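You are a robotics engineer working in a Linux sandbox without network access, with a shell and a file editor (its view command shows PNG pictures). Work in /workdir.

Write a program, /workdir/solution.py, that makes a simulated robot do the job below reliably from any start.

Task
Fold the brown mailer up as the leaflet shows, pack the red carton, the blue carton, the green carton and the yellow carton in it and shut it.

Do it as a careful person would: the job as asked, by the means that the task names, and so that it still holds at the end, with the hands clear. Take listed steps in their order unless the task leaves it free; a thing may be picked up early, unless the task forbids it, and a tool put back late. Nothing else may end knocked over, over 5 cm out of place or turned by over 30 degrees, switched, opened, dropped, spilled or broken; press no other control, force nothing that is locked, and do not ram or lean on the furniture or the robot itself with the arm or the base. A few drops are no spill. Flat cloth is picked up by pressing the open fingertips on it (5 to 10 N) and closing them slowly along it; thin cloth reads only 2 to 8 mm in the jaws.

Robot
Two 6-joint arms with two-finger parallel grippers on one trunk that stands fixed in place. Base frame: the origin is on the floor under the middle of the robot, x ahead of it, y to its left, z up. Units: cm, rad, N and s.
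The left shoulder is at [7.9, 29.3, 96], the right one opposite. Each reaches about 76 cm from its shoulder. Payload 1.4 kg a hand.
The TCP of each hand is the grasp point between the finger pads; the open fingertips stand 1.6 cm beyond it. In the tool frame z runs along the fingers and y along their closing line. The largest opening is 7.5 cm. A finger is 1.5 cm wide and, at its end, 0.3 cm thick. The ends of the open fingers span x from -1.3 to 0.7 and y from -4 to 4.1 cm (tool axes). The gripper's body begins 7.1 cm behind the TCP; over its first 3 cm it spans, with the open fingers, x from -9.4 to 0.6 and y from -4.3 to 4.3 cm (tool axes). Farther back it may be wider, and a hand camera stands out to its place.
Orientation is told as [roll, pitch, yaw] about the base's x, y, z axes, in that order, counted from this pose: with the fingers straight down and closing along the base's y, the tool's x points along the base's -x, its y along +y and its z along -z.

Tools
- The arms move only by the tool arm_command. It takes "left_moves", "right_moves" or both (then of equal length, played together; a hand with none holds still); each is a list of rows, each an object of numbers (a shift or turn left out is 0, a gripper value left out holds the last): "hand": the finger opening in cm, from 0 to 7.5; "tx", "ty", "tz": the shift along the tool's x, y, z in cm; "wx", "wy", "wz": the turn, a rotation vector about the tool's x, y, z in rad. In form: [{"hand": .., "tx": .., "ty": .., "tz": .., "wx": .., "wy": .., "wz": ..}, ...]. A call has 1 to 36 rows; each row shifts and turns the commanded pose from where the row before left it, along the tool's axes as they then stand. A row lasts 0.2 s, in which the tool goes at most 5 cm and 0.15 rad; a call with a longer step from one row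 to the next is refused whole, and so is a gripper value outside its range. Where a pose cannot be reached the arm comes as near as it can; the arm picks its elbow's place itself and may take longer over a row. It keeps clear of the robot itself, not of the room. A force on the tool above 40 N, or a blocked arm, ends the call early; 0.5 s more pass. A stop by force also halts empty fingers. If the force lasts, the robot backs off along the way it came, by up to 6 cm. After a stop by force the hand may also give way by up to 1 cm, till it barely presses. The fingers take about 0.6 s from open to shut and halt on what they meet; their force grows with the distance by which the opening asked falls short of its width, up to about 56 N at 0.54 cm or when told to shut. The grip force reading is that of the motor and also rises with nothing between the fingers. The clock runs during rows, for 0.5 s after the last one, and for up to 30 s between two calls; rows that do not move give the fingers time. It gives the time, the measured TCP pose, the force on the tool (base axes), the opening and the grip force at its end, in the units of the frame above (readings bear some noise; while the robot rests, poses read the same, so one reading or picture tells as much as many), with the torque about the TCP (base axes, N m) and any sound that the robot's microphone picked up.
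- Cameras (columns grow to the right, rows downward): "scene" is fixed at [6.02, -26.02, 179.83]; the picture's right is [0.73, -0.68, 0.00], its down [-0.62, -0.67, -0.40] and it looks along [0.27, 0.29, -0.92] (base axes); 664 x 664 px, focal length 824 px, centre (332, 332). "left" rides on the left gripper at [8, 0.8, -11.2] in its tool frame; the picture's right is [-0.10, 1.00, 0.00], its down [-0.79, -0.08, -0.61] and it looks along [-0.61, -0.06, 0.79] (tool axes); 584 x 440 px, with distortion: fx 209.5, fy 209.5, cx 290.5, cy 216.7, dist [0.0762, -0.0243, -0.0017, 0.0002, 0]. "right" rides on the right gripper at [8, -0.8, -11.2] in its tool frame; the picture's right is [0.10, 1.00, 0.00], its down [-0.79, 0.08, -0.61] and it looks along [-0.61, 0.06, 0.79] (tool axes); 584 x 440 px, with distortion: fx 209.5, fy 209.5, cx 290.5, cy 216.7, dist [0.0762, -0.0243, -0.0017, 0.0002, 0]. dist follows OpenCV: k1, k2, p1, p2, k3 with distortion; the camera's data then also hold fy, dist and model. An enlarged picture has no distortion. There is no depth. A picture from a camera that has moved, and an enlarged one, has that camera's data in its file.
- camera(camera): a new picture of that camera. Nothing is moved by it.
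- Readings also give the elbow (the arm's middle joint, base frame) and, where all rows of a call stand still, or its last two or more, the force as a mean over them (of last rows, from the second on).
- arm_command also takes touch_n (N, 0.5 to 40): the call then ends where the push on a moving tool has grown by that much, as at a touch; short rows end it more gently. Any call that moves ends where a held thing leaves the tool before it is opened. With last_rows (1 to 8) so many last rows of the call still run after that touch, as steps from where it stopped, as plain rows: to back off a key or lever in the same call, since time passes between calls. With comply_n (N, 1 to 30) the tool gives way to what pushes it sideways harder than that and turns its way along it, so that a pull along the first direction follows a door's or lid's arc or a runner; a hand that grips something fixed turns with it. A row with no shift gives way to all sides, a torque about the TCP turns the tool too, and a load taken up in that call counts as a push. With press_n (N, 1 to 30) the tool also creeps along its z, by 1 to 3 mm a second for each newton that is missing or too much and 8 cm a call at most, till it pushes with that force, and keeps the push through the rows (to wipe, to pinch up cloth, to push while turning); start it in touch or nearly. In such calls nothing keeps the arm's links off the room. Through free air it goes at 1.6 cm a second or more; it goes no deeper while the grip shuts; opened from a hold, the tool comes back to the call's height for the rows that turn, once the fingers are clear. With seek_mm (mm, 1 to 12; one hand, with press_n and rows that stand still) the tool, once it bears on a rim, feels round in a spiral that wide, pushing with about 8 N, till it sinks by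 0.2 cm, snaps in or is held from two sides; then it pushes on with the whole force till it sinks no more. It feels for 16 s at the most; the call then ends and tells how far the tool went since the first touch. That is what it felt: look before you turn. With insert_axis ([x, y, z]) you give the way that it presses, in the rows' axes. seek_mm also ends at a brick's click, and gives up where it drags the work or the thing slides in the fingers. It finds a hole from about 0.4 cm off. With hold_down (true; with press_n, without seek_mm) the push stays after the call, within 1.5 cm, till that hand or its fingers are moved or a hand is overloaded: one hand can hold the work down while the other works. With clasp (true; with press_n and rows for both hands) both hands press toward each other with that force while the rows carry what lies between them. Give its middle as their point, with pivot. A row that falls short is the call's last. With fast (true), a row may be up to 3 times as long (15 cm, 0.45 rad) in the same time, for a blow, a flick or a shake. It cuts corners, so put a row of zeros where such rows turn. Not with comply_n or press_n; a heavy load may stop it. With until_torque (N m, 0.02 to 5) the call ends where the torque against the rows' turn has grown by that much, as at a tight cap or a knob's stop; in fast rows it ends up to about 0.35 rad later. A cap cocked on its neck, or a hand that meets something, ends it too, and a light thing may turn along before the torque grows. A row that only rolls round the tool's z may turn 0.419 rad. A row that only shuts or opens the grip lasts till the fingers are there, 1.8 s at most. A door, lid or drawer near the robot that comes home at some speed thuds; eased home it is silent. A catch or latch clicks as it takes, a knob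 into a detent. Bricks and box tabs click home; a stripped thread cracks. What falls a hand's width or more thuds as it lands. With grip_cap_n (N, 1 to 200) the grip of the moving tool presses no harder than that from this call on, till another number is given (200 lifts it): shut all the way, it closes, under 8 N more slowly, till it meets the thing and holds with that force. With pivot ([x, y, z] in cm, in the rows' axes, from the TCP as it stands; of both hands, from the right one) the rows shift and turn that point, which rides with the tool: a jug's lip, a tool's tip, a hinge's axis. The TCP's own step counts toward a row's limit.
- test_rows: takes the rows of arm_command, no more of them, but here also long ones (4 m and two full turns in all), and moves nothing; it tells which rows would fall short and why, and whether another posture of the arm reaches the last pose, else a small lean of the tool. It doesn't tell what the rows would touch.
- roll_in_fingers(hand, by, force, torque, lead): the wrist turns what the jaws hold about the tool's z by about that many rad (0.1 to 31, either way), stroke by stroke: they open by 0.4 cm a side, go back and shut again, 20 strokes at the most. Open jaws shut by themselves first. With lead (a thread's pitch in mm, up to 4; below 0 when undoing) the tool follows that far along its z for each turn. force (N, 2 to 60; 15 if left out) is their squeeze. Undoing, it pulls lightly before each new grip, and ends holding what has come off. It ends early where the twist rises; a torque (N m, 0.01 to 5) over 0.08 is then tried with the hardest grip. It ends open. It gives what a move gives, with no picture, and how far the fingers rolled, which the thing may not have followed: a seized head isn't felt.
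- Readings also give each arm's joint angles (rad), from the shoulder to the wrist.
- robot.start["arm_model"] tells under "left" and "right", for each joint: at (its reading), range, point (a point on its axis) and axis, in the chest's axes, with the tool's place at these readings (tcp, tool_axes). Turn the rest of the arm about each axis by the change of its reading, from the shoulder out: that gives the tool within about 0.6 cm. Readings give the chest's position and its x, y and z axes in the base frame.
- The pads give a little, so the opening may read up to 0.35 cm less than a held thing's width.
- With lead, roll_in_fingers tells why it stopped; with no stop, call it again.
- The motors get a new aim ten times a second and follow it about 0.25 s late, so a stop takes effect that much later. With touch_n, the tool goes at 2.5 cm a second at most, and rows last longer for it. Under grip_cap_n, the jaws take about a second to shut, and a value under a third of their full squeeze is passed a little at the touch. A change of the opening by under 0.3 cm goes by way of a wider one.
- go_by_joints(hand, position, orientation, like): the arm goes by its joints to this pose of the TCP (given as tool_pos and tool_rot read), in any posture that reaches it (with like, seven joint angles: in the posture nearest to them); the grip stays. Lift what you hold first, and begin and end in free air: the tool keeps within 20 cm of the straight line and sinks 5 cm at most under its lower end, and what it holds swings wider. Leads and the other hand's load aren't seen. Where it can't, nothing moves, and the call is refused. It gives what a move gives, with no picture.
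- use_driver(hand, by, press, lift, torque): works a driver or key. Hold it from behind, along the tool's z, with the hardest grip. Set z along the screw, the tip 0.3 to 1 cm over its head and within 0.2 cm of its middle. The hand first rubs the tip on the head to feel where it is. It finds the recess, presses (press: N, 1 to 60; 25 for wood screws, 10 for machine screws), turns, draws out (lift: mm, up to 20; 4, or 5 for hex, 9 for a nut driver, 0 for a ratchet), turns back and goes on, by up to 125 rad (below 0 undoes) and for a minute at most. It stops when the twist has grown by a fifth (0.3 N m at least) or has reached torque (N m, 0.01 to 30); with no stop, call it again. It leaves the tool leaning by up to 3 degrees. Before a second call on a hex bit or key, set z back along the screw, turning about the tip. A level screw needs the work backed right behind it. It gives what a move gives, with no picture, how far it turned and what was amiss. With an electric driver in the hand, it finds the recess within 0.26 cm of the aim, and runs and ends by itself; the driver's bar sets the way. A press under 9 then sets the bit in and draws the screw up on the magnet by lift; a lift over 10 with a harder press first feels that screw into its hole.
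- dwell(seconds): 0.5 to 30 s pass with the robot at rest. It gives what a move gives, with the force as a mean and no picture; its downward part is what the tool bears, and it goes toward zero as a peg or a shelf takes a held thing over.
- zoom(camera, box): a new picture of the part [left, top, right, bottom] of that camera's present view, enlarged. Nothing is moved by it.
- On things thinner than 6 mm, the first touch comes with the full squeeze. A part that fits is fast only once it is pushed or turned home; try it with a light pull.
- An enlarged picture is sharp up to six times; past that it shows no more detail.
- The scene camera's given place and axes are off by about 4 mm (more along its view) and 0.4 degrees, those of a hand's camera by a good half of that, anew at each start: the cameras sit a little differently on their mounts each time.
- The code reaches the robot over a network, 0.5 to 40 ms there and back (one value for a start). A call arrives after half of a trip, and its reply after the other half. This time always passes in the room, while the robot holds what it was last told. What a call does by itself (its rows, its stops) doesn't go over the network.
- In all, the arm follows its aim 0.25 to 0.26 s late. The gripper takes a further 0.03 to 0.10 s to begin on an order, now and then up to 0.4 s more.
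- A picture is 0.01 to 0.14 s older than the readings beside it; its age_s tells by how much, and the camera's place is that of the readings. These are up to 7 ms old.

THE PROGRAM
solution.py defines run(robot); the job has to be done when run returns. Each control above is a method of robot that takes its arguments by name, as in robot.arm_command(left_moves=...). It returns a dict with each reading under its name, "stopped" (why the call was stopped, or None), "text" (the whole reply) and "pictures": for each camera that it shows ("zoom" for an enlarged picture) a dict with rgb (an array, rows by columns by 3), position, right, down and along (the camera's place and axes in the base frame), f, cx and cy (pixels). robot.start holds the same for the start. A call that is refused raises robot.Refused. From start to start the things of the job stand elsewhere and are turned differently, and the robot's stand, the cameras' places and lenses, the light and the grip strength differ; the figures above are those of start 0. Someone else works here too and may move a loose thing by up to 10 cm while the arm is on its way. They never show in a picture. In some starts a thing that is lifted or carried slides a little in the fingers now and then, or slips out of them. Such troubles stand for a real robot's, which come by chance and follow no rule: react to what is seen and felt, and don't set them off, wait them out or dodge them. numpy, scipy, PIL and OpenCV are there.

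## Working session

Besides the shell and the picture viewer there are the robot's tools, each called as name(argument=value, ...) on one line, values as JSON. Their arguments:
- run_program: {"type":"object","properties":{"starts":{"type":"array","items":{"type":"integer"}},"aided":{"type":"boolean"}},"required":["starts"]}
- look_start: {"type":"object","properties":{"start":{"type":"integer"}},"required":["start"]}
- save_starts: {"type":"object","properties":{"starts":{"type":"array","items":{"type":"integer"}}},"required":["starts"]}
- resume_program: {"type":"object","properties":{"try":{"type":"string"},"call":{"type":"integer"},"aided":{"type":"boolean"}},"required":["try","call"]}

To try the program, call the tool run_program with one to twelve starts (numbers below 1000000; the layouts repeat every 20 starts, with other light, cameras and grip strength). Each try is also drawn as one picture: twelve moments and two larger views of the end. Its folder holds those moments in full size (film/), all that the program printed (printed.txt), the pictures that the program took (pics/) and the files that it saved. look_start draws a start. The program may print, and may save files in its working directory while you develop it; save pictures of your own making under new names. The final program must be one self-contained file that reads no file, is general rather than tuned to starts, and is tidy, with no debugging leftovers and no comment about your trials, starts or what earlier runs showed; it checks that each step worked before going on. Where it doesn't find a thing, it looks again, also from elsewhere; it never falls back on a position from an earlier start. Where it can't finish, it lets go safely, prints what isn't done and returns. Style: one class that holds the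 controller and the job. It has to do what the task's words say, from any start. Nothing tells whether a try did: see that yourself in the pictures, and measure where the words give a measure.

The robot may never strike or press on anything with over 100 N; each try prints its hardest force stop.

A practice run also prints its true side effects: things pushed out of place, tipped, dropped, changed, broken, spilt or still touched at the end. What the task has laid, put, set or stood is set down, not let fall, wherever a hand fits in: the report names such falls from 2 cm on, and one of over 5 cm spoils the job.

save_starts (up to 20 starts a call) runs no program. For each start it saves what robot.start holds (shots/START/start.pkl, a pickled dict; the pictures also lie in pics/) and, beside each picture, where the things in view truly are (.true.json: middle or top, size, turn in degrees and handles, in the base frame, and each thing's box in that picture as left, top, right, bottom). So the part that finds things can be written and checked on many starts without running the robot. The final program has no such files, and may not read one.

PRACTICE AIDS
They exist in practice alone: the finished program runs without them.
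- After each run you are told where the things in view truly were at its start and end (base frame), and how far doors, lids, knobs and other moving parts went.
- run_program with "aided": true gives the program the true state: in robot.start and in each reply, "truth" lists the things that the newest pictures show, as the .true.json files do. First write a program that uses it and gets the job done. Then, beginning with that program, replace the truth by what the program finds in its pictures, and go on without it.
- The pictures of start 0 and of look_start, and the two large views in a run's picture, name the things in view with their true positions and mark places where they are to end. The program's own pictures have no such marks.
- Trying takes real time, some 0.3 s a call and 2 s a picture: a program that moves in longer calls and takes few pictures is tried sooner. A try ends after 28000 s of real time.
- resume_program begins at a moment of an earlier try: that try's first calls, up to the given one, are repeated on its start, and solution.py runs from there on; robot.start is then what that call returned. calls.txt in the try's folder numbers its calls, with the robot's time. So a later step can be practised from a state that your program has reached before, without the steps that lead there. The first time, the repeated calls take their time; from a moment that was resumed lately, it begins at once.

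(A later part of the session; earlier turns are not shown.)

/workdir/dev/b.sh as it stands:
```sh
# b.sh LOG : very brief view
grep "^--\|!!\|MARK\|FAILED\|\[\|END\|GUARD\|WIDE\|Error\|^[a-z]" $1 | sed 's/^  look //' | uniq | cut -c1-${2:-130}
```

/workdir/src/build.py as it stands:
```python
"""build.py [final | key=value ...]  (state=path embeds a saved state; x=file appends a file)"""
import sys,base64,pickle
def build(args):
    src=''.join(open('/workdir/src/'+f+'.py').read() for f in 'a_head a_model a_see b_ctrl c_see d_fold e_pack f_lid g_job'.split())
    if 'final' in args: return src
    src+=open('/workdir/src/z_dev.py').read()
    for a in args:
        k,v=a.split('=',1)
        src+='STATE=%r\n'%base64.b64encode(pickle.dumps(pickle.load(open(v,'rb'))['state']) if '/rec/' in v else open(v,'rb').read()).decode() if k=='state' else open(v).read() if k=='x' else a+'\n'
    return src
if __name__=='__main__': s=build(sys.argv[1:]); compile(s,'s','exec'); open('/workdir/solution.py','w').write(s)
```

```bash
cd /workdir && for s in 1 3 7; do echo "#### $s"; sh dev/b.sh runs/070_start$s/log.txt 120 | grep -v "^--"; done
```

```text
#### 1
== MARK 1 call 83 t 88.3 box 37.9,5.3,9.0/0
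94 37.9,5.3,9.0 [B=-0] [Lbe=12] | err 0.0,0.0,-0.0
110 37.7,1.1,8.2 [B=29] [Lbe=29] | err 0.0,-0.0,-0.8 Lbe-2
  WIDE look 115 16
  GUARD 115  Lbe 29>13(31)
143 36.6,2.6,-1.0 [F=49] | err -0.0,0.1,-0.0
== MARK 2 call 145 t 180.8 box 36.6,2.5,-1.0/0 F=50 B=27 Lbe=31
162 36.6,2.6,-1.0 [B=89] | err 0.0,0.1,-0.0 Rw-6
179 36.6,2.6,-1.0 [F=91] | err -0.0,0.1,-0.0 Rw-6
== MARK 3 call 180 t 242.0 box 36.6,2.5,-1.0/0 F=89 B=87 Lid=8 Lfe=-17 Lbe=-4 Rfe=-17 Rbe=-13 Rw=8
200 37.3,2.0,-0.4 [Lbe=79] | err 0.0,0.1,-0.4
208 37.3,2.0,-0.4 [Lfe=84] | err 0.0,0.1,-0.4
230 37.0,2.4,0.4 [Rbe=82] | err -0.0,0.0,-0.6
238 37.0,2.5,1.0 [Rfe=83] | err -0.0,-0.0,-0.0
== MARK 4 call 239 t 344.6 box 37.0,2.5,1.0/0 F=86 B=68 Lid=7 Lfe=82 Lbe=78 Rfe=82 Rbe=80 Rw=8
248 36.8,2.4,0.5 [Ro=48] | err -0.0,-0.1,-0.5
  !!  heard: click
278 36.8,2.4,0.3 [Ro=90] [Rt=72] [Ri=100] | err -0.0,-0.1,-0.7 Rt-8
302 36.9,1.8,-0.2 [Lo=48] | err 0.1,0.1,-0.2 Lo+2? Rt-8
  !! stopped in row 5 (left hand): the force on the tool passed its limit at 50 N ; the commanded pose is now the measur
locking the left wall: stopped in row 5 (left hand): the force on the tool passed its limit at 50 N (the readings are fr
  !! stopped in row 2 (left hand): the force on the tool passed its limit at 48 N ; the commanded pose is now the measur
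freeing the left hand: stopped in row 2 (left hand): the force on the tool passed its limit at 48 N (the readings are fr
317 37.3,1.1,-2.3 [Lo=48] [Lt=13] [Li=19] | err -0.0,-0.1,-0.3 Lo-3 Lt-11 Li+18 Rt-8
  !! stopped in row 5 (left hand): the force on the tool passed its limit at 49 N ; the commanded pose is now the measur
locking the left wall: stopped in row 5 (left hand): the force on the tool passed its limit at 49 N (the readings are fr
340 37.7,1.5,-2.6 [Lo=48] [Lt=13] [Li=20] | err -0.1,-0.0,-0.6 Lo-4 Lt-12 Li+18 Rt-8
  !! stopped in row 5 (left hand): the force on the tool passed its limit at 45 N ; the commanded pose is now the measur
locking the left wall: stopped in row 5 (left hand): the force on the tool passed its limit at 45 N (the readings are fr
363 37.8,1.3,-2.7 [Lo=48] [Lt=14] [Li=21] | err -0.0,-0.0,-0.7 Lo-5 Lt-11 Li+19 Rt-8
  !! stopped in row 5 (left hand): the force on the tool passed its limit at 45 N ; the commanded pose is now the measur
locking the left wall: stopped in row 5 (left hand): the force on the tool passed its limit at 45 N (the readings are fr
  !! stopped in row 2 (left hand): the force on the tool passed its limit at 44 N ; the commanded pose is now the measur
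freeing the left hand: stopped in row 2 (left hand): the force on the tool passed its limit at 44 N (the readings are fr
386 37.8,1.2,-2.9 [Lo=48] [Lt=14] [Li=21] | err -0.0,-0.1,-0.9 Lo-5 Lt-11 Li+20 Rt-8
  !! stopped in row 5 (left hand): the force on the tool passed its limit at 46 N ; the commanded pose is now the measur
locking the left wall: stopped in row 5 (left hand): the force on the tool passed its limit at 46 N (the readings are fr
409 37.4,1.7,-1.5 [Lo=52] [Lt=16] [Li=40] | err -0.0,-0.1,-0.5 Lt-35 Li+38 Rt-9
  GUARD 409  Lt 14>16(51) Li 22>40(2)
locking the left wall: something is in the way of the hand
freeing the left hand: something is in the way of the hand
432 37.2,2.1,-0.6 [Lo=55] [Lt=27] [Li=46] | err 0.0,-0.0,-0.6 Lo+2 Lt-27 Li+26 Rt-9
  GUARD 432  Lt 56>27(54) Li 2>46(20)
FAILED RuntimeError: locking the left wall did not work
END box 37.2,2.1,0.0/0 F=87 B=89 Lid=6 Lfe=89 Lbe=86 Lo=53 Lt=54 Li=20 Rfe=89 Rbe=89 Ro=90 Rt=81 Ri=98 Rw=8
#### 3
== MARK 1 call 78 t 85.8 box 33.4,13.6,0.0/0
89 33.4,13.6,-0.1 [B=-0] [Rbe=15] | err -0.0,0.0,-0.1
105 37.1,8.9,-7.7 [B=29] [Rbe=30] | err -0.1,0.1,-0.7 Rbe-2
  GUARD 111  Lid 1>4(17)
125 37.2,7.3,0.0 [F=51] | err -0.1,-0.1,0.0
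== MARK 2 call 127 t 167.8 box 37.3,7.4,0.0/0 F=52 B=28 Lid=8 Rbe=33
145 37.2,7.4,-0.1 [B=88] | err -0.1,-0.0,-0.1
162 37.2,7.4,-0.1 [F=90] | err -0.2,-0.0,-0.1
== MARK 3 call 163 t 230.1 box 37.4,7.4,0.0/0 F=89 B=89 Lid=8 Lfe=-18 Lbe=-18 Rfe=-18 Rbe=-7
183 37.1,7.6,-0.3 [Lbe=80] | err -0.1,0.0,-0.3 Lbe+3
191 37.1,7.7,-0.3 [Lfe=86] | err -0.2,0.1,-0.3
213 37.5,7.5,0.8 [Rbe=61] | err -0.0,0.0,-0.2
221 37.5,7.4,0.7 [Rfe=83] | err -0.0,-0.2,-0.3 Rfe+2
== MARK 4 call 222 t 331.7 box 37.5,7.6,1.0/0 F=86 B=63 Lid=6 Lfe=84 Lbe=77 Rfe=81 Rbe=59
231 36.7,7.6,0.0 [Ro=48] | err -0.1,-0.1,0.0 Rfe+7
270 36.8,7.6,0.1 [Ro=49] [Rt=39] [Ri=68] | err -0.1,0.0,0.1 Rfe+6 Rt-3?
306 36.9,7.5,0.1 [Ro=49] [Rt=40] [Ri=68] | err -0.0,-0.1,0.1 Rfe+6
342 36.9,7.5,-0.0 [Ro=50] [Rt=40] [Ri=68] | err -0.1,-0.0,-0.0 Rfe+6
378 36.9,7.4,-0.2 [Ro=89] [Rt=72] [Ri=100] | err -0.1,-0.1,-0.2 Ri-7
402 37.0,7.5,0.0 [Ro=50] [Rt=40] [Ri=68] | err -0.0,-0.0,0.0 Rfe+6
438 37.0,7.5,-0.1 [Ro=50] [Rt=47] [Ri=63] | err -0.1,-0.0,-0.1 Rfe+7 Rt+5? Ri-4
FAILED RuntimeError: locking the right wall did not work
END box 37.1,7.5,0.0/0 F=86 B=81 Lid=6 Lfe=83 Lbe=76 Rfe=83 Rbe=79 Ro=51 Rt=42 Ri=68
#### 7
== MARK 1 call 96 t 106.3 box 33.9,-9.4,-13.0/0
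107 33.9,-9.4,-13.0 [B=-0] [Lbe=17] | err -0.0,0.0,0.0
123 36.8,-2.8,4.2 [B=30] [Lbe=31] | err -0.1,-0.0,0.2 Lbe-2
142 37.1,-1.2,-0.4 [F=51] | err -0.1,-0.1,0.6
== MARK 2 call 144 t 187.3 box 37.2,-1.1,-1.0/0 F=52 B=28 Lid=2 T=3 Lbe=33
  !! stopped in row 8 (right hand): the force on the tool passed its limit at 40 N ; the commanded pose is now the measu
folding the back: stopped in row 8 (right hand): the force on the tool passed its limit at 40 N (the readings are from a
156 37.2,-1.2,-0.4 [B=27] | err -0.0,-0.1,0.6
  !! stopped in row 8 (right hand): the force on the tool passed its limit at 40 N ; the commanded pose is now the measu
folding the back: stopped in row 8 (right hand): the force on the tool passed its limit at 40 N (the readings are from a
170 37.1,-1.2,-0.4 [B=27] | err -0.1,-0.1,0.6
  !! stopped in row 8 (right hand): the force on the tool passed its limit at 40 N ; the commanded pose is now the measu
folding the back: stopped in row 8 (right hand): the force on the tool passed its limit at 40 N (the readings are from a
184 37.2,-1.2,-0.4 [B=27] | err -0.0,-0.1,0.6
204 37.2,-1.1,-0.4 [B=89] | err -0.0,-0.0,0.6
221 37.2,-1.1,-0.4 [F=91] | err -0.0,-0.0,0.6
== MARK 3 call 222 t 298.6 box 37.2,-1.1,-1.0/0 F=90 B=90 Lfe=-20 Lbe=-13 Rfe=-20 Rbe=-23
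242 37.2,-1.5,0.3 [Lbe=79] | err 0.0,-0.0,0.3
250 37.2,-1.5,0.2 [Lfe=81] | err -0.0,0.1,0.2
272 37.3,-1.6,-0.2 [Rbe=83] | err -0.0,-0.1,-0.2
280 37.3,-1.5,0.0 [Rfe=81] | err -0.1,-0.0,0.0
== MARK 4 call 281 t 400.5 box 37.4,-1.5,0.0/0 F=86 B=72 Lfe=82 Lbe=79 Rfe=81 Rbe=81
290 36.8,-1.2,0.3 [Ro=47] | err -0.1,-0.0,0.3
  !!  heard: click
317 36.9,-1.3,0.4 [Ro=90] [Rt=64] [Ri=100] | err -0.1,-0.0,0.4 Rt-17
341 36.9,-1.7,-0.3 [Lo=47] | err -0.1,0.1,-0.3 Rt-17
  !!  heard: click
373 37.0,-1.7,-0.6 [Lo=90] [Lt=77] [Li=101] | err -0.1,-0.0,0.4 Lt-3? Rt-17
== MARK 5 call 374 t 562.3 box 37.1,-1.7,-1.0/0 F=88 B=88 Lfe=89 Lbe=89 Lo=90 Lt=80 Li=99 Rfe=89 Rbe=89 Ro=90 Rt=81 Ri=9
FAILED RuntimeError: the blue carton cannot be reached
END box 36.8,-1.7,-2.0/0 F=86 B=87 Lfe=89 Lbe=89 Lo=90 Lt=80 Li=99 Rfe=89 Rbe=89 Ro=90 Rt=81 Ri=98
```

```bash
cd /workdir && sed -n '/MARK 6/,/^5[5-9][0-9] /p' runs/070_start2/log.txt | cut -c1-150
```

```text
== MARK 6 call 481 t 667.2 box 36.3,0.6,-2.0/0 F=87 B=87 Lfe=89 Lbe=89 Lo=90 Lt=80 Li=99 Rfe=89 Rbe=89 Ro=90 Rt=80 Ri=99
-- folding the tuck
482 672 approach r @6.2,16.5,11.7 e0.2,0.2,-0.2 F-2,-1,1 w5.01  box 36.3,0.6,-2.0/0
483 674 hold_lid r @5.8,6.2,8.0 e-0.6,0.2,0.0 F0,1,2 w5.01  box 36.3,0.6,-2.0/0
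484 676 pinch r @5.8,6.2,8.0 e-0.2,0.1,-0.0 F-3,1,3 w0.23  box 36.0,0.6,-2.0/0
485 677 fold_tuck r @5.8,6.2,8.0 e-0.1,0.1,-0.0 F2,1,13 w0.23  box 36.1,0.6,-2.0/2
  look 486 35.8,0.7,-2.8 | err -0.3,0.1,-0.8 Rt-8
488 682 approach l @9.9,6.0,22.2 e-0.2,-0.3,0.2 F-4,1,-2 w0.02  box 36.1,0.6,-3.0/2
489 683 curl l @9.6,2.0,18.8 e-0.3,-0.2,0.3 F1,-1,2 w0.02  box 36.1,0.6,-3.0/2
490 690 curl l @5.2,2.0,15.1 e0.4,0.1,0.1 F-0,0,6 w4.28  box 35.8,0.5,-1.0/2 Lid=1 T=116
491 692 curl l @6.3,2.0,18.4 e0.0,-0.0,0.2 F-5,2,-1 w3.00  box 35.8,0.5,-1.0/2 T=66
492 693 withdraw l @6.7,2.0,22.3 e0.2,-0.1,0.3 F-4,3,-2 w3.00  box 35.8,0.5,-1.0/2
493 697 withdraw l @-0.0,24.0,14.0 e-0.2,0.2,-0.0 F-1,-1,1 w7.50  box 35.9,0.6,-1.0/2
  look 494 35.6,0.6,-1.7 [T=71] | err -0.3,0.0,-0.7 T+5 Rt-8
-- folding the left wing
496 702 approach l @8.5,16.7,10.4 e-0.0,0.2,-0.0 F-4,-1,1 w0.00  box 35.9,0.6,-1.0/2
497 703 curl l @8.5,10.8,9.4 e-0.6,-0.1,-0.2 F2,1,-2 w0.00  box 35.9,0.6,-2.0/2
498 710 curl l @5.5,4.9,9.6 e1.3,0.9,-0.1 F1,14,6 w1.36  box 36.0,0.1,-3.0/7 Lid=4 Lw=148
499 713 curl l @5.4,10.2,9.7 e-0.2,0.1,0.0 F-4,-2,1 w2.64  box 35.8,0.4,-2.0/7 Lw=85
500 714 withdraw l @5.4,14.2,9.7 e0.4,0.2,0.2 F-3,-2,1 w2.64  box 35.8,0.4,-3.0/7
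501 718 withdraw l @-0.0,24.0,14.0 e0.1,0.1,0.1 F-3,-1,-1 w7.47  box 35.8,0.4,-3.0/7
  look 502 35.8,0.5,-3.0 [Lw=87] | err -0.0,0.1,0.0 T+5 Rt-8
-- folding the right wing
504 720 withdraw r @6.2,6.1,8.0 e-0.1,0.2,-0.1 F-3,0,2 w0.23  box 35.8,0.4,-3.0/5 Lid=2
505 722 withdraw r @6.2,6.1,8.0 e-0.1,0.2,-0.0 F-1,-0,0 w4.04  box 35.9,0.4,-2.0/0
506 724 withdraw r @6.2,16.5,11.7 e0.1,0.2,-0.1 F-4,-2,1 w4.04  box 35.9,0.4,-2.0/0
507 727 withdraw r @0.0,24.0,14.0 e0.1,0.1,0.0 F-3,-0,-0 w7.48  box 35.9,0.4,-2.0/0
  look 508 35.7,0.4,-2.4 | err -0.2,0.0,-0.4 Rt-8
511 732 approach l @-5.3,2.5,7.6 e-0.7,0.5,-0.2 F-0,-1,2 w3.99  box 35.9,0.4,-2.0/0
512 733 hold_front l @-5.3,2.5,3.6 e-0.6,0.3,-0.1 F-0,-0,2 w3.99  box 35.9,0.4,-2.0/0
513 735 pinch l @-5.3,2.5,3.6 e-0.2,0.1,-0.0 F-1,1,3 w0.24  box 35.5,0.4,-2.0/0
514 736 carry l @-5.3,2.5,3.6 e-0.2,0.2,0.0 F-2,3,-0 w0.24  box 36.8,0.5,0.0/0
515 737 hold_front l @-5.3,2.5,3.6 e-0.0,0.2,-0.0 F-3,3,17 w0.24  box 36.9,0.5,0.0/0
  look 516 36.6,0.5,0.5 | err -0.3,-0.0,0.5
518 742 approach r @8.4,16.7,10.5 e0.1,0.3,-0.2 F-4,-3,2 w0.00  box 36.9,0.5,0.0/0
519 743 curl r @8.4,10.8,9.5 e-0.6,-0.1,-0.2 F4,1,-2 w0.00  box 36.9,0.5,0.0/0
520 750 curl r @5.4,4.9,9.7 e-0.2,0.0,-0.0 F-3,2,1 w1.34  box 37.1,0.6,1.0/0 Lid=-2 Rw=163
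521 752 curl r @5.3,10.2,9.7 e0.1,0.0,0.1 F-4,-2,1 w2.63  box 37.1,0.6,1.0/0 Rw=94
522 753 withdraw r @5.3,14.2,9.7 e0.2,0.2,0.1 F-3,-3,1 w2.63  box 37.1,0.6,1.0/0
523 757 withdraw r @-0.0,24.0,14.0 e0.2,0.0,0.1 F-4,-0,-0 w7.50  box 37.1,0.6,1.0/0 B=91
  look 524 36.9,0.6,0.9 [Rw=104] | err -0.2,-0.0,-0.1 Rw+10?
== MARK 7 call 525 t 757.2 box 37.1,0.6,1.0/0 F=87 B=91 T=66 Lfe=89 Lbe=90 Lo=90 Lt=80 Li=99 Lw=85 Rfe=89 Rbe=90 Ro=90 Rt=81 Ri=99 Rw=94
-- shutting the lid
526 760 withdraw l @-5.1,2.5,3.6 e-0.0,0.2,-0.0 F-1,1,5 w0.24  box 37.1,0.6,1.0/0
527 761 withdraw l @-5.1,2.5,3.6 e0.1,0.2,-0.0 F-1,-0,2 w3.96  box 37.1,0.6,1.0/0
528 762 withdraw l @-5.3,2.5,7.6 e0.1,-0.0,0.0 F1,1,-2 w3.96  box 37.1,0.6,1.0/0
529 765 withdraw l @0.0,24.0,14.0 e-0.1,0.2,0.1 F-3,-0,0 w7.44  box 37.1,0.6,1.0/0
  look 530 36.8,0.6,1.0 | err -0.3,0.0,-0.0 Rt-8
533 770 approach r @8.5,-0.0,2.2 e-0.3,-0.4,-0.0 F1,-0,1 w0.03  box 37.1,0.6,1.0/0
534 771 shut_lid r @5.9,0.0,2.2 e-0.4,0.0,-0.2 F5,-0,-3 w0.03  box 36.5,0.6,1.0/0
535 775 approach l @4.8,-2.0,20.1 e-0.7,0.2,-0.1 F-6,1,-1 w5.57 STRAIN11 box 36.5,0.6,1.0/0
536 776 shut_lid l @4.8,-2.0,15.1 e-0.2,0.2,0.2 F-6,2,1 w5.57 STRAIN11 box 36.5,0.6,1.0/0 Lid=3
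537 779 shut_lid l @0.9,-2.0,13.3 e-0.0,-0.2,0.2 F-2,2,0 w5.56 STRAIN10 box 36.5,0.6,1.0/0 Lid=13 T=92
538 780 shut_lid l @-0.8,-2.0,11.7 e-0.9,0.4,-0.0 F2,-3,2 w4.95  box 35.0,1.0,-3.0/0 Lid=27 T=110
539 782 shut_lid l @-1.6,-2.0,10.2 e0.6,0.3,-0.1 F2,-2,2 w4.58  box 34.9,1.0,-3.0/0 Lid=22 T=131
540 784 shut_lid l @-2.0,-2.0,9.1 e0.8,0.0,0.3 F-2,1,2 w4.14  box 34.6,1.0,-3.0/0
541 785 shut_lid l @-2.5,-2.0,7.7 e0.7,0.0,0.6 F2,-2,4 w4.14  box 34.6,1.0,-3.0/0 Lid=34
  !! stopped in row 1 (left hand): the held thing left the tool; the commanded pose is now the measured one
543 786 shut_lid l @-2.5,-2.0,7.7 e0.9,-0.1,0.7 F1,-1,6 w4.23  box 34.4,0.9,-3.0/0 Lid=30 T=127
545 796 shut_lid l @-4.3,-2.0,6.4 e4.4,-0.6,0.4 F6,1,13 w5.99  box 33.4,1.2,-9.0/39 B=86 Lid=54 T=85
shutting the lid: something is in the way of the hand
546 797 withdraw r @5.9,0.0,2.2 e0.0,-0.1,0.1 F-2,1,-0 w0.03  box 33.4,1.3,-9.0/40
547 801 withdraw r @0.0,24.0,14.0 e-0.2,-0.7,0.0 F3,1,-0 w7.49  box 31.6,1.5,-9.0/44 B=82 Lid=58
549 803 withdraw l @-4.3,-2.0,6.4 e1.1,-0.3,0.1 F-2,3,3 w5.91  box 29.0,1.7,-7.0/51
550 805 withdraw l @-2.5,-2.0,16.7 e0.2,-0.1,-0.2 F-0,-1,-2 w7.49  box 27.2,1.9,-7.0/20 Lid=22 T=64
```

```bash
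cd /workdir && sed -n '/^-- locking the right/,/look 317/p' runs/070_start1/log.txt | grep -v "withdraw\|approach\|hold_front\|pinch\|carry\|raise_flap" | cut -c1-150; echo; sed -n '/^-- folding the right back ear/,/look 270/p' runs/070_start3/log.txt | grep -v "withdraw\|approach\|hold_front\|pinch\|carry" | cut -c1-150
```

```text
-- locking the right wall
251 375 square_back r @5.7,6.8,4.3 e-0.2,0.1,-0.0 F6,0,-2 w0.00  box 36.7,2.5,1.0/5 F=93 B=93 Rfe=88 Rbe=88 Ro=44
  look 255 36.8,2.4,0.2 | err 0.0,-0.1,-0.8
258 386 roll_wall r @-2.4,8.3,9.8 e0.1,-0.4,0.3 F-2,2,0 w0.00  box 36.8,2.5,1.0/0 Rfe=90 Rbe=90 Ro=90 Rt=8 Ri=7
259 387 roll_wall r @-2.4,7.0,9.5 e-0.1,-0.1,0.0 F-2,5,2 w0.00  box 36.8,2.5,1.0/0 Rt=19 Ri=13
260 389 roll_wall r @-2.4,7.4,6.7 e-0.4,0.1,-0.2 F-2,-0,4 w4.89  box 36.8,2.5,1.0/0 Rt=49
261 391 roll_wall r @-2.4,7.0,5.4 e-0.3,0.0,-0.0 F-2,1,3 w4.88  box 36.8,2.5,1.0/0 Rt=73
262 392 roll_wall r @-2.4,6.9,4.1 e-0.3,-0.0,0.0 F-1,3,3 w4.91  box 36.8,2.5,1.0/0 Rt=95
263 393 roll_wall r @-2.4,7.0,3.5 e-0.2,-0.3,0.1 F-2,2,5 w4.40  box 36.8,2.5,1.0/0 Rt=97 Ri=21
264 395 roll_wall r @-2.4,7.3,3.0 e-0.0,-0.3,0.1 F-2,3,4 w3.76  box 36.8,2.5,1.0/0 Ri=35
265 396 roll_wall r @-2.4,7.6,2.5 e0.0,-0.2,0.1 F-2,2,4 w2.92  box 36.8,2.5,1.0/0 Ri=50
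266 397 roll_wall r @-2.4,7.9,2.2 e0.1,-0.1,0.2 F-3,2,7 w2.29  box 36.8,2.5,1.0/0 Ri=60
267 399 seat_tab r @-2.4,8.5,2.5 e0.0,-0.8,0.1 F-0,5,-1 w2.03  box 36.8,2.5,1.0/1 Rt=95 Ri=66
268 400 seat_tab r @-2.4,8.5,2.9 e0.1,-0.2,-0.0 F5,-4,-9 w0.87  box 36.8,2.5,1.0/0 Rt=69 Ri=111
269 402 seat_tab r @-2.4,8.5,2.9 e0.1,-0.2,0.1 F0,-2,-4 w1.38  box 36.8,2.5,1.0/0 Rt=71 Ri=102
270 404 seat_tab r @-2.4,8.5,2.0 e0.1,-0.2,0.5 F-1,0,12 w1.27  box 36.8,2.5,1.0/0
271 407 seat_tab r @-2.4,8.5,2.0 e0.1,-0.1,-0.1 F0,0,10 w0.89  box 36.8,2.5,1.0/0 Ri=110
272 408 seat_tab r @-2.4,8.5,2.0 e0.0,-0.1,-0.2 F0,-1,19 w0.90  box 36.8,2.5,1.0/0 Rt=77 Ri=104
  !!  heard: click
273 410 seat_tab r @-2.4,8.5,2.0 e-0.1,-0.0,-0.3 F1,0,22 w0.90  box 36.8,2.5,1.0/0 Rt=80 Ri=100
274 411 seat_tab r @-2.4,8.5,2.0 e0.2,-0.1,-0.1 F-2,2,-1 w0.90  box 36.8,2.5,1.0/0
275 413 seat_tab r @-2.4,8.5,2.0 e0.2,0.1,-0.1 F0,-1,-2 w3.01  box 36.8,2.5,1.0/0
  look 278 36.8,2.4,0.3 [Ro=90] [Rt=72] [Ri=100] | err -0.0,-0.1,-0.7 Rt-8
-- raising the left wall
  look 284 37.0,2.4,0.5 | err -0.1,0.1,-0.5 Rt-8
  look 292 37.2,2.3,-0.0 | err -0.0,0.2,-0.0 Rt-8
  look 302 36.9,1.8,-0.2 [Lo=48] | err 0.1,0.1,-0.2 Lo+2? Rt-8
-- locking the left wall
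305 464 roll_wall l @-2.4,8.1,9.8 e-0.1,-0.5,0.3 F-3,3,-0 w0.00  box 36.9,1.7,0.0/0 Lfe=90 Lo=90 Lt=13 Li=6
306 465 roll_wall l @-2.4,7.0,9.5 e-0.1,-0.4,0.2 F-3,3,2 w0.00  box 36.9,1.7,0.0/0 Lt=21 Li=12
307 468 roll_wall l @-2.4,7.4,6.7 e-0.1,-0.4,0.8 F-7,15,27 w4.85  box 36.9,1.7,0.0/0 Lfe=115 Lbe=106 Lt=42 Li=3
  !! stopped in row 5 (left hand): the force on the tool passed its limit at 50 N ; the commanded pose is now the measured one
308 469 roll_wall l @-2.1,6.5,7.6 e-0.1,0.1,-0.1 F-5,10,18 w4.89  box 37.1,1.4,-1.0/0 Lfe=118 Lt=47
locking the left wall: stopped in row 5 (left hand): the force on the tool passed its limit at 50 N (the readings are from after the stop); the comman
  !! stopped in row 2 (left hand): the force on the tool passed its limit at 48 N ; the commanded pose is now the measured one
freeing the left hand: stopped in row 2 (left hand): the force on the tool passed its limit at 48 N (the readings are from after the stop); the comman
  look 317 37.3,1.1,-2.3 [Lo=48] [Lt=13] [Li=19] | err -0.0,-0.1,-0.3 Lo-3 Lt-11 Li+18 Rt-8

-- folding the right back ear
  look 197 37.2,7.7,-0.3 | err -0.2,-0.0,-0.3
  look 205 37.3,7.4,-0.0 | err -0.1,-0.1,-0.0
208 301 fold_ear r @7.7,11.1,1.2 e-0.4,-0.1,-0.1 F1,1,1 w0.00  box 37.4,7.5,0.0/0
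209 308 fold_ear r @3.2,6.0,2.2 e-0.6,-0.9,0.3 F-4,1,4 w0.00  box 37.5,7.5,1.0/0 B=46 Rbe=122
210 309 fold_ear r @3.3,11.1,2.2 e0.4,-0.1,0.1 F-3,0,2 w0.00  box 37.5,7.5,1.0/0 Rbe=58
  look 213 37.5,7.5,0.8 [Rbe=61] | err -0.0,0.0,-0.2
-- folding the right front ear
216 319 fold_ear r @-8.0,10.6,1.5 e-0.2,0.0,-0.0 F-1,1,0 w0.00  box 37.5,7.5,1.0/0
217 326 fold_ear r @-2.6,6.4,2.0 e-0.2,-0.3,0.1 F-2,3,2 w0.00  box 37.5,7.6,1.0/0 Rfe=144
218 327 fold_ear r @-3.0,11.1,2.0 e-0.1,0.3,-0.1 F3,-2,-2 w0.00  box 37.5,7.6,1.0/0 Rfe=81
  look 221 37.5,7.4,0.7 [Rfe=83] | err -0.0,-0.2,-0.3 Rfe+2
== MARK 4 call 222 t 331.7 box 37.5,7.6,1.0/0 F=86 B=63 Lid=6 Lfe=84 Lbe=77 Rfe=81 Rbe=59
-- raising the right wall
224 336 raise_flap l @-5.7,3.0,6.9 e0.2,0.2,0.0 F0,-0,-3 w0.26  box 37.1,7.7,0.0/16 F=70
225 338 raise_flap r @-2.4,19.0,0.7 e-0.2,0.2,0.1 F2,1,-2 w0.00  box 37.0,7.7,0.0/16
226 340 raise_flap l @-5.7,2.7,3.6 e-0.3,0.4,-0.1 F-3,2,24 w0.26  box 36.8,7.8,0.0/0 F=88 Ro=7 Rt=4 Ri=3
227 347 raise_flap r @-2.4,7.8,9.8 e-0.1,-0.5,0.2 F-3,3,2 w0.00  box 36.8,7.7,0.0/0 Rfe=90 Rbe=90 Ro=90 Rt=12 Ri=9
228 349 raise_flap r @-2.4,16.5,6.1 e0.2,0.1,-0.1 F-2,0,1 w0.00  box 36.8,7.7,0.0/0 Rfe=84 Rbe=68 Ro=47 Rt=3 Ri=1
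  look 231 36.7,7.6,0.0 [Ro=48] | err -0.1,-0.1,0.0 Rfe+7
-- locking the right wall
234 361 square_back r @5.7,6.8,4.3 e-0.1,0.0,-0.0 F6,1,-2 w0.00  box 36.8,7.7,0.0/4 F=91 B=93 Rfe=87 Rbe=88 Ro=39
  look 238 36.8,7.6,0.0 | err -0.0,-0.1,0.0 Rfe+7
241 373 roll_wall r @-2.4,8.2,9.8 e0.1,-0.5,0.4 F-3,4,1 w0.00  box 36.8,7.7,0.0/0 Rfe=90 Rbe=90 Ro=90 Rt=11 Ri=8
242 374 roll_wall r @-2.4,7.0,9.5 e0.1,-0.4,0.2 F-1,4,2 w0.00  box 36.8,7.7,0.0/0 Rt=21 Ri=13
243 377 roll_wall r @-2.4,7.4,6.7 e-0.4,0.1,-0.1 F-2,0,4 w4.87  box 36.8,7.7,0.0/0 Rt=47
244 378 roll_wall r @-2.4,7.0,5.4 e-0.3,0.0,-0.0 F-2,3,3 w4.87  box 36.8,7.7,0.0/0 Rt=57 Ri=30
245 380 roll_wall r @-2.4,6.9,4.1 e-0.1,-0.2,0.0 F-3,2,4 w4.87  box 36.8,7.7,0.0/0 Rbe=93 Rt=70 Ri=40
246 381 roll_wall r @-2.4,7.0,3.5 e-0.1,-0.1,0.2 F-2,2,3 w4.37  box 36.8,7.7,0.0/0 Rt=74 Ri=47
247 382 roll_wall r @-2.4,7.3,3.0 e-0.0,-0.1,0.2 F-0,2,4 w3.79  box 36.8,7.7,0.0/0 Rbe=90 Ro=88 Rt=78 Ri=57
248 383 roll_wall r @-2.4,7.6,2.5 e-0.0,-0.1,0.1 F-1,2,4 w3.00  box 36.8,7.7,0.0/0 Ri=72
249 384 roll_wall r @-2.4,7.9,2.2 e-0.0,-0.1,0.2 F-0,-1,4 w2.56  box 36.8,7.7,0.0/0 Ri=80
250 386 seat_tab r @-2.4,8.5,2.5 e-0.1,-0.1,-0.1 F-2,4,-3 w0.86  box 36.8,7.6,0.0/0 Rt=70 Ri=110
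251 388 seat_tab r @-2.4,8.5,2.5 e-0.0,-0.2,0.0 F0,-0,-1 w1.50  box 36.8,7.6,0.0/0 Rt=68 Ri=104
252 390 seat_tab r @-2.4,8.5,2.0 e0.1,0.1,0.2 F-2,2,6 w0.87  box 36.8,7.6,0.0/0 Ri=111
253 392 seat_tab r @-2.4,8.5,2.0 e0.0,-0.1,0.2 F-0,-0,22 w0.87  box 36.8,7.6,0.0/0
254 393 seat_tab r @-2.4,8.5,2.0 e-0.1,0.1,-0.0 F-0,0,26 w0.87  box 36.8,7.6,0.0/0
255 394 seat_tab r @-2.4,8.5,2.0 e-0.1,0.2,-0.2 F1,-1,26 w0.87  box 36.8,7.6,0.0/0
256 397 seat_tab r @-2.4,8.5,2.0 e0.1,-0.1,0.1 F-2,1,3 w1.39  box 36.8,7.6,0.0/0 Ri=106
257 399 seat_tab r @-2.4,8.5,2.0 e0.1,0.0,0.0 F2,-1,7 w0.89  box 36.8,7.6,0.0/0 Ri=111
258 401 seat_tab r @-2.4,8.5,2.0 e0.1,-0.1,0.0 F1,-1,13 w0.89  box 36.8,7.6,0.0/0
259 402 seat_tab r @-2.4,8.5,2.0 e0.2,-0.0,0.0 F-2,-0,15 w0.89  box 36.9,7.6,0.0/0
260 403 seat_tab r @-2.4,8.5,2.0 e0.1,-0.1,0.0 F-2,2,17 w0.89  box 36.9,7.6,0.0/0
261 405 seat_tab r @-2.4,8.5,2.0 e0.1,-0.0,-0.0 F-0,0,1 w1.37  box 36.9,7.6,0.0/0 Ri=107
262 408 seat_tab r @-2.4,8.5,2.0 e0.1,0.1,-0.0 F-2,2,1 w0.83  box 36.9,7.6,0.0/0 Ri=111
263 410 seat_tab r @-2.4,8.5,2.0 e-0.0,0.0,-0.1 F0,-1,20 w0.83  box 36.9,7.6,0.0/0
264 411 seat_tab r @-2.4,8.5,2.0 e-0.2,0.0,-0.3 F2,-3,26 w0.83  box 36.9,7.6,0.0/0
265 413 seat_tab r @-2.4,8.5,2.0 e-0.1,0.1,-0.4 F1,0,24 w0.83  box 36.9,7.6,0.0/0
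266 415 seat_tab r @-2.4,8.5,2.0 e0.1,0.0,-0.1 F-3,4,3 w0.83  box 36.9,7.6,0.0/0
267 416 seat_tab r @-2.4,8.5,2.0 e0.1,-0.1,-0.0 F0,-0,2 w2.99  box 36.9,7.6,0.0/0 Rt=65 Ri=100
  look 270 36.8,7.6,0.1 [Ro=49] [Rt=39] [Ri=68] | err -0.1,0.0,0.1 Rfe+6 Rt-3?
```

```bash
cd /workdir && for s in 1 2 3 7; do echo "## $s"; sed -n '/^-- folding the back/,/MARK 5/p' runs/070_start$s/log.txt | grep " B=" | grep -v "fold_back\|MARK" | head -12 | sed 's/ box [^ ]*//; s/ w[0-9.]* //' | cut -c1-110; done
```

```text
## 1
155 202 crease l @2.3,-3.0,3.2 e-2.3,0.3,0.8 F-2,-0,11 B=144 Lid=18 Rbe=-15
156 203 crease l @1.8,-3.0,2.6 e-2.2,0.3,0.9 F-1,-1,12 B=148 Rbe=-25
196 268 fold_ear l @2.8,6.0,1.8 e0.1,-0.2,0.2 F-0,1,3 B=72 Lbe=140
226 321 fold_ear r @3.4,6.0,2.4 e0.1,-0.2,0.1 F-2,2,3 B=68 Rbe=143
251 375 square_back r @5.7,6.8,4.3 e-0.2,0.1,-0.0 F6,0,-2 F=93 B=93 Rfe=88 Rbe=88 Ro=44
253 377 withdraw r @14.0,6.8,4.3 e0.2,0.0,0.1 F-5,1,1 B=87 Rbe=83
311 474 withdraw l @-0.0,24.0,14.0 e0.6,-0.1,-0.5 F-2,-1,-0 B=85 Lfe=84
427 680 withdraw l @0.0,24.0,14.0 e0.2,0.0,-0.2 F-4,-1,1 B=89
END F=87 B=89 Lid=6 Lfe=89 Lbe=86 Lo=53 Lt=54 Li=20 Rfe=89 Rbe=89 Ro=90 Rt=81 Ri=98 Rw=8
## 2
138 192 crease l @2.3,-3.0,3.2 e-1.4,0.1,0.7 F-0,-0,11 B=144 Rbe=-15
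139 194 crease l @1.9,-3.0,2.7 e-1.5,-0.0,0.7 F-1,-0,16 B=149 Lid=9 Rbe=-29
140 196 crease l @1.8,-3.0,2.6 e-1.5,-0.0,0.5 F0,0,14 B=152 Rbe=-41
181 263 fold_ear l @2.8,11.1,1.7 e0.6,0.1,0.1 F-2,0,2 B=79 Lbe=9
188 277 fold_ear l @3.1,6.0,2.2 e0.3,-0.2,0.2 F-1,0,1 B=72 Lbe=142
243 384 square_back r @5.7,6.8,4.3 e-0.1,-0.0,0.1 F7,1,-0 B=93 Rbe=88 Ro=43
245 386 withdraw r @13.1,6.8,4.3 e0.3,0.2,0.2 F-3,-0,2 B=90 Rbe=85
299 478 withdraw l @-2.4,22.0,10.0 e0.2,0.1,0.0 F1,0,-3 B=87
## 3
137 188 crease l @2.3,-3.0,3.2 e-2.0,0.2,0.8 F-2,-2,10 B=144 Rbe=-15
138 190 crease l @1.8,-3.0,2.6 e-2.1,0.0,0.8 F-0,-0,14 B=149 Lid=20 Rbe=-28
179 256 fold_ear l @2.8,6.0,1.8 e-0.2,-0.0,-0.1 F-2,-0,3 B=78 Lbe=138
209 308 fold_ear r @3.2,6.0,2.2 e-0.6,-0.9,0.3 F-4,1,4 B=46 Rbe=122
212 312 withdraw r @0.0,24.0,14.0 e0.8,-0.1,0.3 F-2,1,-2 B=63
234 361 square_back r @5.7,6.8,4.3 e-0.1,0.0,-0.0 F6,1,-2 F=91 B=93 Rfe=87 Rbe=88 Ro=39
236 364 withdraw r @15.1,6.8,4.3 e0.3,0.1,0.1 F-6,2,2 B=84 Rbe=77
268 418 withdraw r @-4.6,8.2,10.0 e0.1,-0.4,0.1 F1,0,-2 B=81 Rfe=84 Ro=50 Rt=42 Ri=66
273 431 square_back r @5.7,6.8,4.3 e-0.0,-0.1,0.1 F2,0,-1 B=92 Rbe=88 Ro=47
275 433 withdraw r @10.8,6.8,4.3 e0.3,-0.2,0.2 F-4,2,2 B=84 Rbe=80
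284 448 roll_wall r @-2.4,7.6,2.5 e0.0,-0.2,-0.0 F-1,1,2 B=80 Rbe=89 Rt=57 Ri=93
309 496 square_back r @5.7,6.8,4.3 e-0.1,-0.1,-0.0 F4,1,-1 F=90 B=92 Rbe=88 Ro=48
## 7
196 257 crease r @2.3,-3.0,3.2 e-1.4,0.1,0.6 F-0,0,11 B=144 Lbe=-16
197 259 crease r @1.9,-3.0,2.7 e-1.4,-0.0,0.6 F1,0,17 B=149 Lid=10 Lbe=-30
198 260 crease r @1.8,-3.0,2.6 e-1.4,-0.0,0.5 F0,0,14 B=152 Lbe=-40
199 262 crease r @1.8,-3.0,2.6 e-1.4,0.1,0.4 F1,-1,9 B=154 Lid=6 Lbe=-49
238 324 fold_ear l @2.8,6.0,1.8 e0.2,-0.3,0.3 F-2,1,2 B=74 Lbe=142
293 430 square_back r @5.7,6.8,4.3 e-0.0,0.1,-0.1 F5,1,-2 B=93 Rbe=88 Ro=44
295 432 withdraw r @13.2,6.8,4.3 e0.3,0.1,0.0 F-5,-0,1 B=90 Rbe=85
339 507 withdraw l @-2.4,22.0,10.0 e0.4,0.1,-0.2 F3,0,-2 B=88
```

```bash
cd /workdir && for s in 0 1 2 3 7; do echo "## $s" $(grep "press_down\|hold_front.*w0.2" runs/070_start$s/log.txt | awk '{print substr($3,1,1) $4, $7}' | sed 's/ F.*,/:/' | tr '\n' ' '); done; sed -n '/MARK 1/,/MARK 3/p' runs/070_start0/log.txt | grep -v "withdraw\|approach\|pry_ear\|fold_front\|crease r" | cut -c1-130 | head -70
```

```text
## 0 pr:29 pr:28 pl:15 pr:28 hr:10 hl:11 hl:16 hl:12
## 1 pr:29 pl:18 pr:31 hr:14 hl:4 hr:9 hr:16 hr:11 hr:14 hr:14 hr:14
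## 2 pl:28 pr:19 pr:30 hr:10 hl:18 hr:25 hl:17
## 3 pl:30 pr:14 pr:30 hr:14 hl:14
## 7 pr:27 pl:16 pl:30 pl:30 pl:30 pl:30 hr:14 hl:12 hr:7
== MARK 1 call 91 t 103.3 box 23.4,1.6,-21.0/0
-- lifting the back wall
93 109 press_down r @6.5,5.0,0.3 e0.1,0.2,0.1 F-1,1,29 w0.01  box 23.4,1.6,-21.0/0
  look 102 23.4,1.6,-21.0 [B=-0] [Lbe=16] | err -0.0,0.0,-0.0
105 126 lift_back l @7.0,12.1,1.3 e-0.1,0.0,0.1 F-0,1,2 w4.00  box 23.4,1.6,-21.0/0
106 128 lift_back l @7.0,9.2,1.4 e0.6,0.0,-0.1 F-2,-2,5 w0.25  box 23.4,1.6,-21.0/0 Lbe=59
107 130 pinch l @7.0,9.2,1.4 e0.6,0.0,-0.1 F-2,-0,6 w0.25  box 23.4,1.6,-21.0/0
111 143 lift_back l @4.6,9.2,2.4 e-0.3,-0.1,-0.0 F1,2,3 w0.21  box 23.4,-0.4,-4.0/0 B=34 Lid=0 Lbe=44
112 144 lift_back l @5.9,9.2,2.3 e0.6,-0.5,0.5 F-2,-2,2 w0.21  box 24.1,-0.2,-13.0/2 B=30 Lbe=54
113 148 carry l @5.9,9.2,2.3 e-0.7,-0.2,0.1 F-5,0,2 w0.21  box 36.2,-0.3,5.0/0 Lid=3
  WIDE look 117 9
  look 117 32.7,-0.5,-0.2 [B=15] [Lbe=28] | err -0.0,0.1,-0.2 Lbe-2
128 167 press_down r @6.5,5.0,0.3 e-0.3,0.1,0.0 F-0,-0,28 w0.00  box 32.8,-0.6,0.0/13 B=13 Lid=19 Ro=3
130 170 lift_back l @7.0,12.1,1.3 e-0.2,-0.0,0.1 F-1,0,2 w3.98  box 32.8,-0.6,0.0/13
131 173 lift_back l @7.0,9.2,1.4 e0.7,0.0,-0.2 F5,1,6 w0.24  box 32.8,-0.6,0.0/13 Lbe=58 Lo=2
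132 174 pinch l @7.0,9.2,1.4 e0.7,-0.0,-0.2 F4,1,5 w0.23  box 32.8,-0.6,0.0/13
137 188 lift_back l @4.6,9.2,2.4 e-0.2,-0.8,0.5 F-2,0,5 w0.20  box 34.3,-3.1,15.0/1 B=61 Lid=7 Lbe=44
138 189 lift_back l @5.9,9.2,2.3 e0.9,-0.2,0.3 F-2,1,1 w0.20  box 33.8,-1.7,7.0/0 B=33 Lbe=56
139 191 carry l @5.9,9.2,2.3 e0.0,-0.3,0.2 F-3,0,4 w0.20  box 37.1,-0.6,7.0/0 B=30
  look 143 37.0,-0.6,7.4 [B=30] [Lbe=32] | err -0.1,0.1,0.4 Lbe-3
-- lifting the front wall
148 203 press_down l @8.5,5.5,0.3 e0.1,-0.2,0.2 F-3,1,15 w0.03  box 36.6,-0.1,1.0/28 B=28 Lid=34 T=5
  look 149 35.9,0.0,1.0 | err -0.7,0.1,0.0 Lid-17
  GUARD 149  Lid 6>17(34)
152 209 lift_front r @-6.8,3.5,6.4 e-0.1,0.1,-0.0 F-2,3,2 w7.01  box 36.6,-0.1,1.0/28
153 210 pinch r @-6.8,3.5,6.4 e0.4,-0.2,0.4 F-2,3,2 w0.27  box 36.3,0.0,0.0/23 F=31 B=23
157 220 lift_front r @-4.5,3.5,3.6 e0.7,-0.2,0.2 F-2,2,2 w0.27  box 36.9,0.1,1.0/1 F=97 B=29
158 222 lift_front r @-6.8,3.5,2.9 e-0.1,-0.1,0.1 F-0,0,4 w0.27  box 35.9,0.1,1.0/0 F=58
159 223 carry r @-6.8,3.5,2.9 e0.0,-0.1,0.1 F-3,3,2 w0.27  box 37.1,0.8,0.0/0
  look 163 37.1,0.9,-0.0 [F=51] | err -0.1,0.1,-0.0
== MARK 2 call 165 t 229.9 box 37.2,0.8,0.0/0 F=53 B=28 Lid=22 T=2 Lbe=35
-- folding the back
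167 236 press_down r @0.0,16.8,0.3 e-0.5,0.1,0.0 F0,-0,28 w0.01  box 37.2,0.8,0.0/0 Ro=-0
  look 168 37.1,0.9,-0.0 | err -0.1,0.1,-0.0
171 240 fold_back l @21.3,5.8,7.1 e-1.2,-0.4,1.2 F-21,9,11 w0.01  box 37.2,0.8,0.0/0
172 244 fold_back l @7.1,5.8,17.1 e0.3,0.1,-0.3 F5,-1,-1 w0.01  box 37.2,0.8,0.0/2 Lid=28
173 246 fold_back l @5.9,-2.0,11.2 e-0.1,-0.0,0.4 F-6,5,3 w0.01  box 37.2,0.8,0.0/0 Lid=93
174 250 fold_back l @2.3,-3.0,3.6 e-0.8,0.1,0.3 F-5,2,6 w0.01  box 37.2,0.8,0.0/0 F=48 B=57 Lid=135 T=-1
175 251 crease l @2.3,-3.0,3.2 e-0.7,0.1,0.4 F-4,2,11 w0.01  box 37.2,0.8,0.0/0 F=41 Lid=137 T=-6 Rw=-4
176 253 crease l @2.0,-3.0,2.8 e-0.8,-0.1,0.4 F-2,2,16 w0.01  box 37.2,0.8,0.0/0 F=30 B=61 T=-15 Rw=-7
177 255 crease l @1.8,-3.0,2.6 e-0.8,-0.1,0.3 F2,-1,17 w0.01  box 37.2,0.8,0.0/0 F=24 B=66 Lid=139 T=-27
178 257 crease l @1.8,-3.0,2.6 e-0.8,-0.1,0.3 F-3,2,15 w0.01  box 37.2,0.8,0.0/0 Rw=-9
179 259 crease l @1.8,-3.0,2.6 e-0.8,-0.0,0.3 F1,-0,13 w0.01  box 37.2,0.8,0.0/0
180 260 crease l @1.8,-3.0,2.6 e-0.8,-0.1,0.3 F2,-1,11 w0.01  box 37.2,0.8,0.0/0
181 264 fold_back l @7.3,-0.0,10.0 e-0.1,0.1,-0.1 F6,-3,-0 w0.01  box 37.2,0.8,0.0/0 B=36 Lid=86 T=-13 Rw=-1
  WIDE look 184 6
  look 184 37.1,0.8,0.0 [B=86] | err -0.1,0.0,0.0 B+49? Rbe-11
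-- folding the front
  WIDE look 190 6
  look 190 37.1,0.8,0.0 | err -0.1,0.0,0.0 Rbe-11
  look 199 37.0,-11.8,-1.4 | err -0.2,-12.6,-1.4 B+50 Lid-73 T+12 Rbe-11
  GUARD 199 pose B 86>86(36) Lid 13>13(86)
202 291 crease l @-1.9,-3.5,3.4 e-0.1,0.1,0.1 F-4,1,7 w0.00  box 37.2,0.8,0.0/0 F=139 Rfe=-5
203 293 crease l @-1.8,-3.5,3.2 e0.0,0.0,0.0 F-3,-0,12 w0.00  box 37.2,0.8,0.0/0 F=143 Rfe=-13
204 294 crease l @-1.6,-3.5,3.0 e0.1,-0.0,-0.0 F-3,-2,20 w0.00  box 37.2,0.8,0.0/0 F=148 Rfe=-25
205 296 crease l @-1.5,-3.5,2.8 e0.1,-0.0,-0.0 F-4,-0,18 w0.00  box 37.2,0.8,0.0/0 F=150 Rfe=-32
206 298 crease l @-1.5,-3.5,2.8 e0.2,-0.0,-0.1 F-2,-1,15 w0.00  box 37.2,0.8,0.0/0 Rfe=-39
207 300 crease l @-1.5,-3.5,2.8 e0.2,-0.0,-0.2 F-1,-2,11 w0.00  box 37.2,0.8,0.0/0 F=152 Rfe=-44
  look 211 37.1,0.9,-0.0 [F=91] | err -0.1,0.1,-0.0
== MARK 3 call 212 t 307.0 box 37.2,0.8,0.0/0 F=90 B=36 Lid=86 T=-12 Lfe=-20 Lbe=26 Rfe=-20
```

```bash
cd /workdir && cat dev/last.py dev/rec.py; python3 dev/last.py 070_start0 4 480 102 120 143 149 && echo ok
```

```text
from rec import *
F=sorted(glob.glob('/workdir/runs/%s*/rec/*.pkl'%sys.argv[1])); F=[f for f in F if int(f[-8:-4]) in map(int,sys.argv[4:])] if sys.argv[4:] else F[-int(sys.argv[2]):]
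sheet([cv2.imdecode(raw(f)['pic']['rgb'],1)[...,::-1] for f in F],2 if len(F)==4 else min(len(F),3),int(sys.argv[3]))
import sys,time,json,glob; sys.path[:0]=['/workdir/dev','/workdir/src']
from build import build
exec(compile(build([]),'sol','exec'))
class Play:
    def __init__(s,pic): s.pic=pic
    def camera(s,camera): return dict(pictures={camera:s.pic})
    def zoom(s,**k): return dict(pictures=dict(zoom=s.pic))
def raw(f):
    d=pickle.load(open(f,'rb')); d['f']=f; return d
def load(d):
    if isinstance(d,str): d=raw(d)
    j=MailerJob.__new__(MailerJob); j.__dict__.update(thaw(d['state'])); pic=dict(d['pic']); pic['rgb']=cv2.imdecode(pic['rgb'],1); j.robot=Play(pic); j.rgb=pic['rgb']; j.n=d['n']
    return j,j.view(j.why['eye'])
def draw(rgb,v,state,col=(0,255,0)):
    P,N,k,sil=contours(v,shape_of(state)); im=rgb[...,::-1].copy(); e=cv2.Canny((v.blocked<999).astype('u1')*255,50,100)>0; im[e]=(255,0,0)
    for p,s in zip(project(v.camera,P),sil): cv2.circle(im,tuple((p*4).astype(int)),6,col if s else (0,0,255),-1,cv2.LINE_AA,2)
    return im
def sheet(ims,cols,size,out='/tmp/m.png'):
    T=[]
    for im in ims:
        k=size/max(im.shape[:2]); im=cv2.resize(im,None,fx=k,fy=k,interpolation=cv2.INTER_AREA); t=np.zeros((size,size,3),'u1'); t[:im.shape[0],:im.shape[1]]=im[:size,:size]; T.append(t)
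    T+=[T[0]*0]*(-len(T)%cols); cv2.imwrite(out,np.vstack([np.hstack(T[i:i+cols]) for i in range(0,len(T),cols)]))
ok
```

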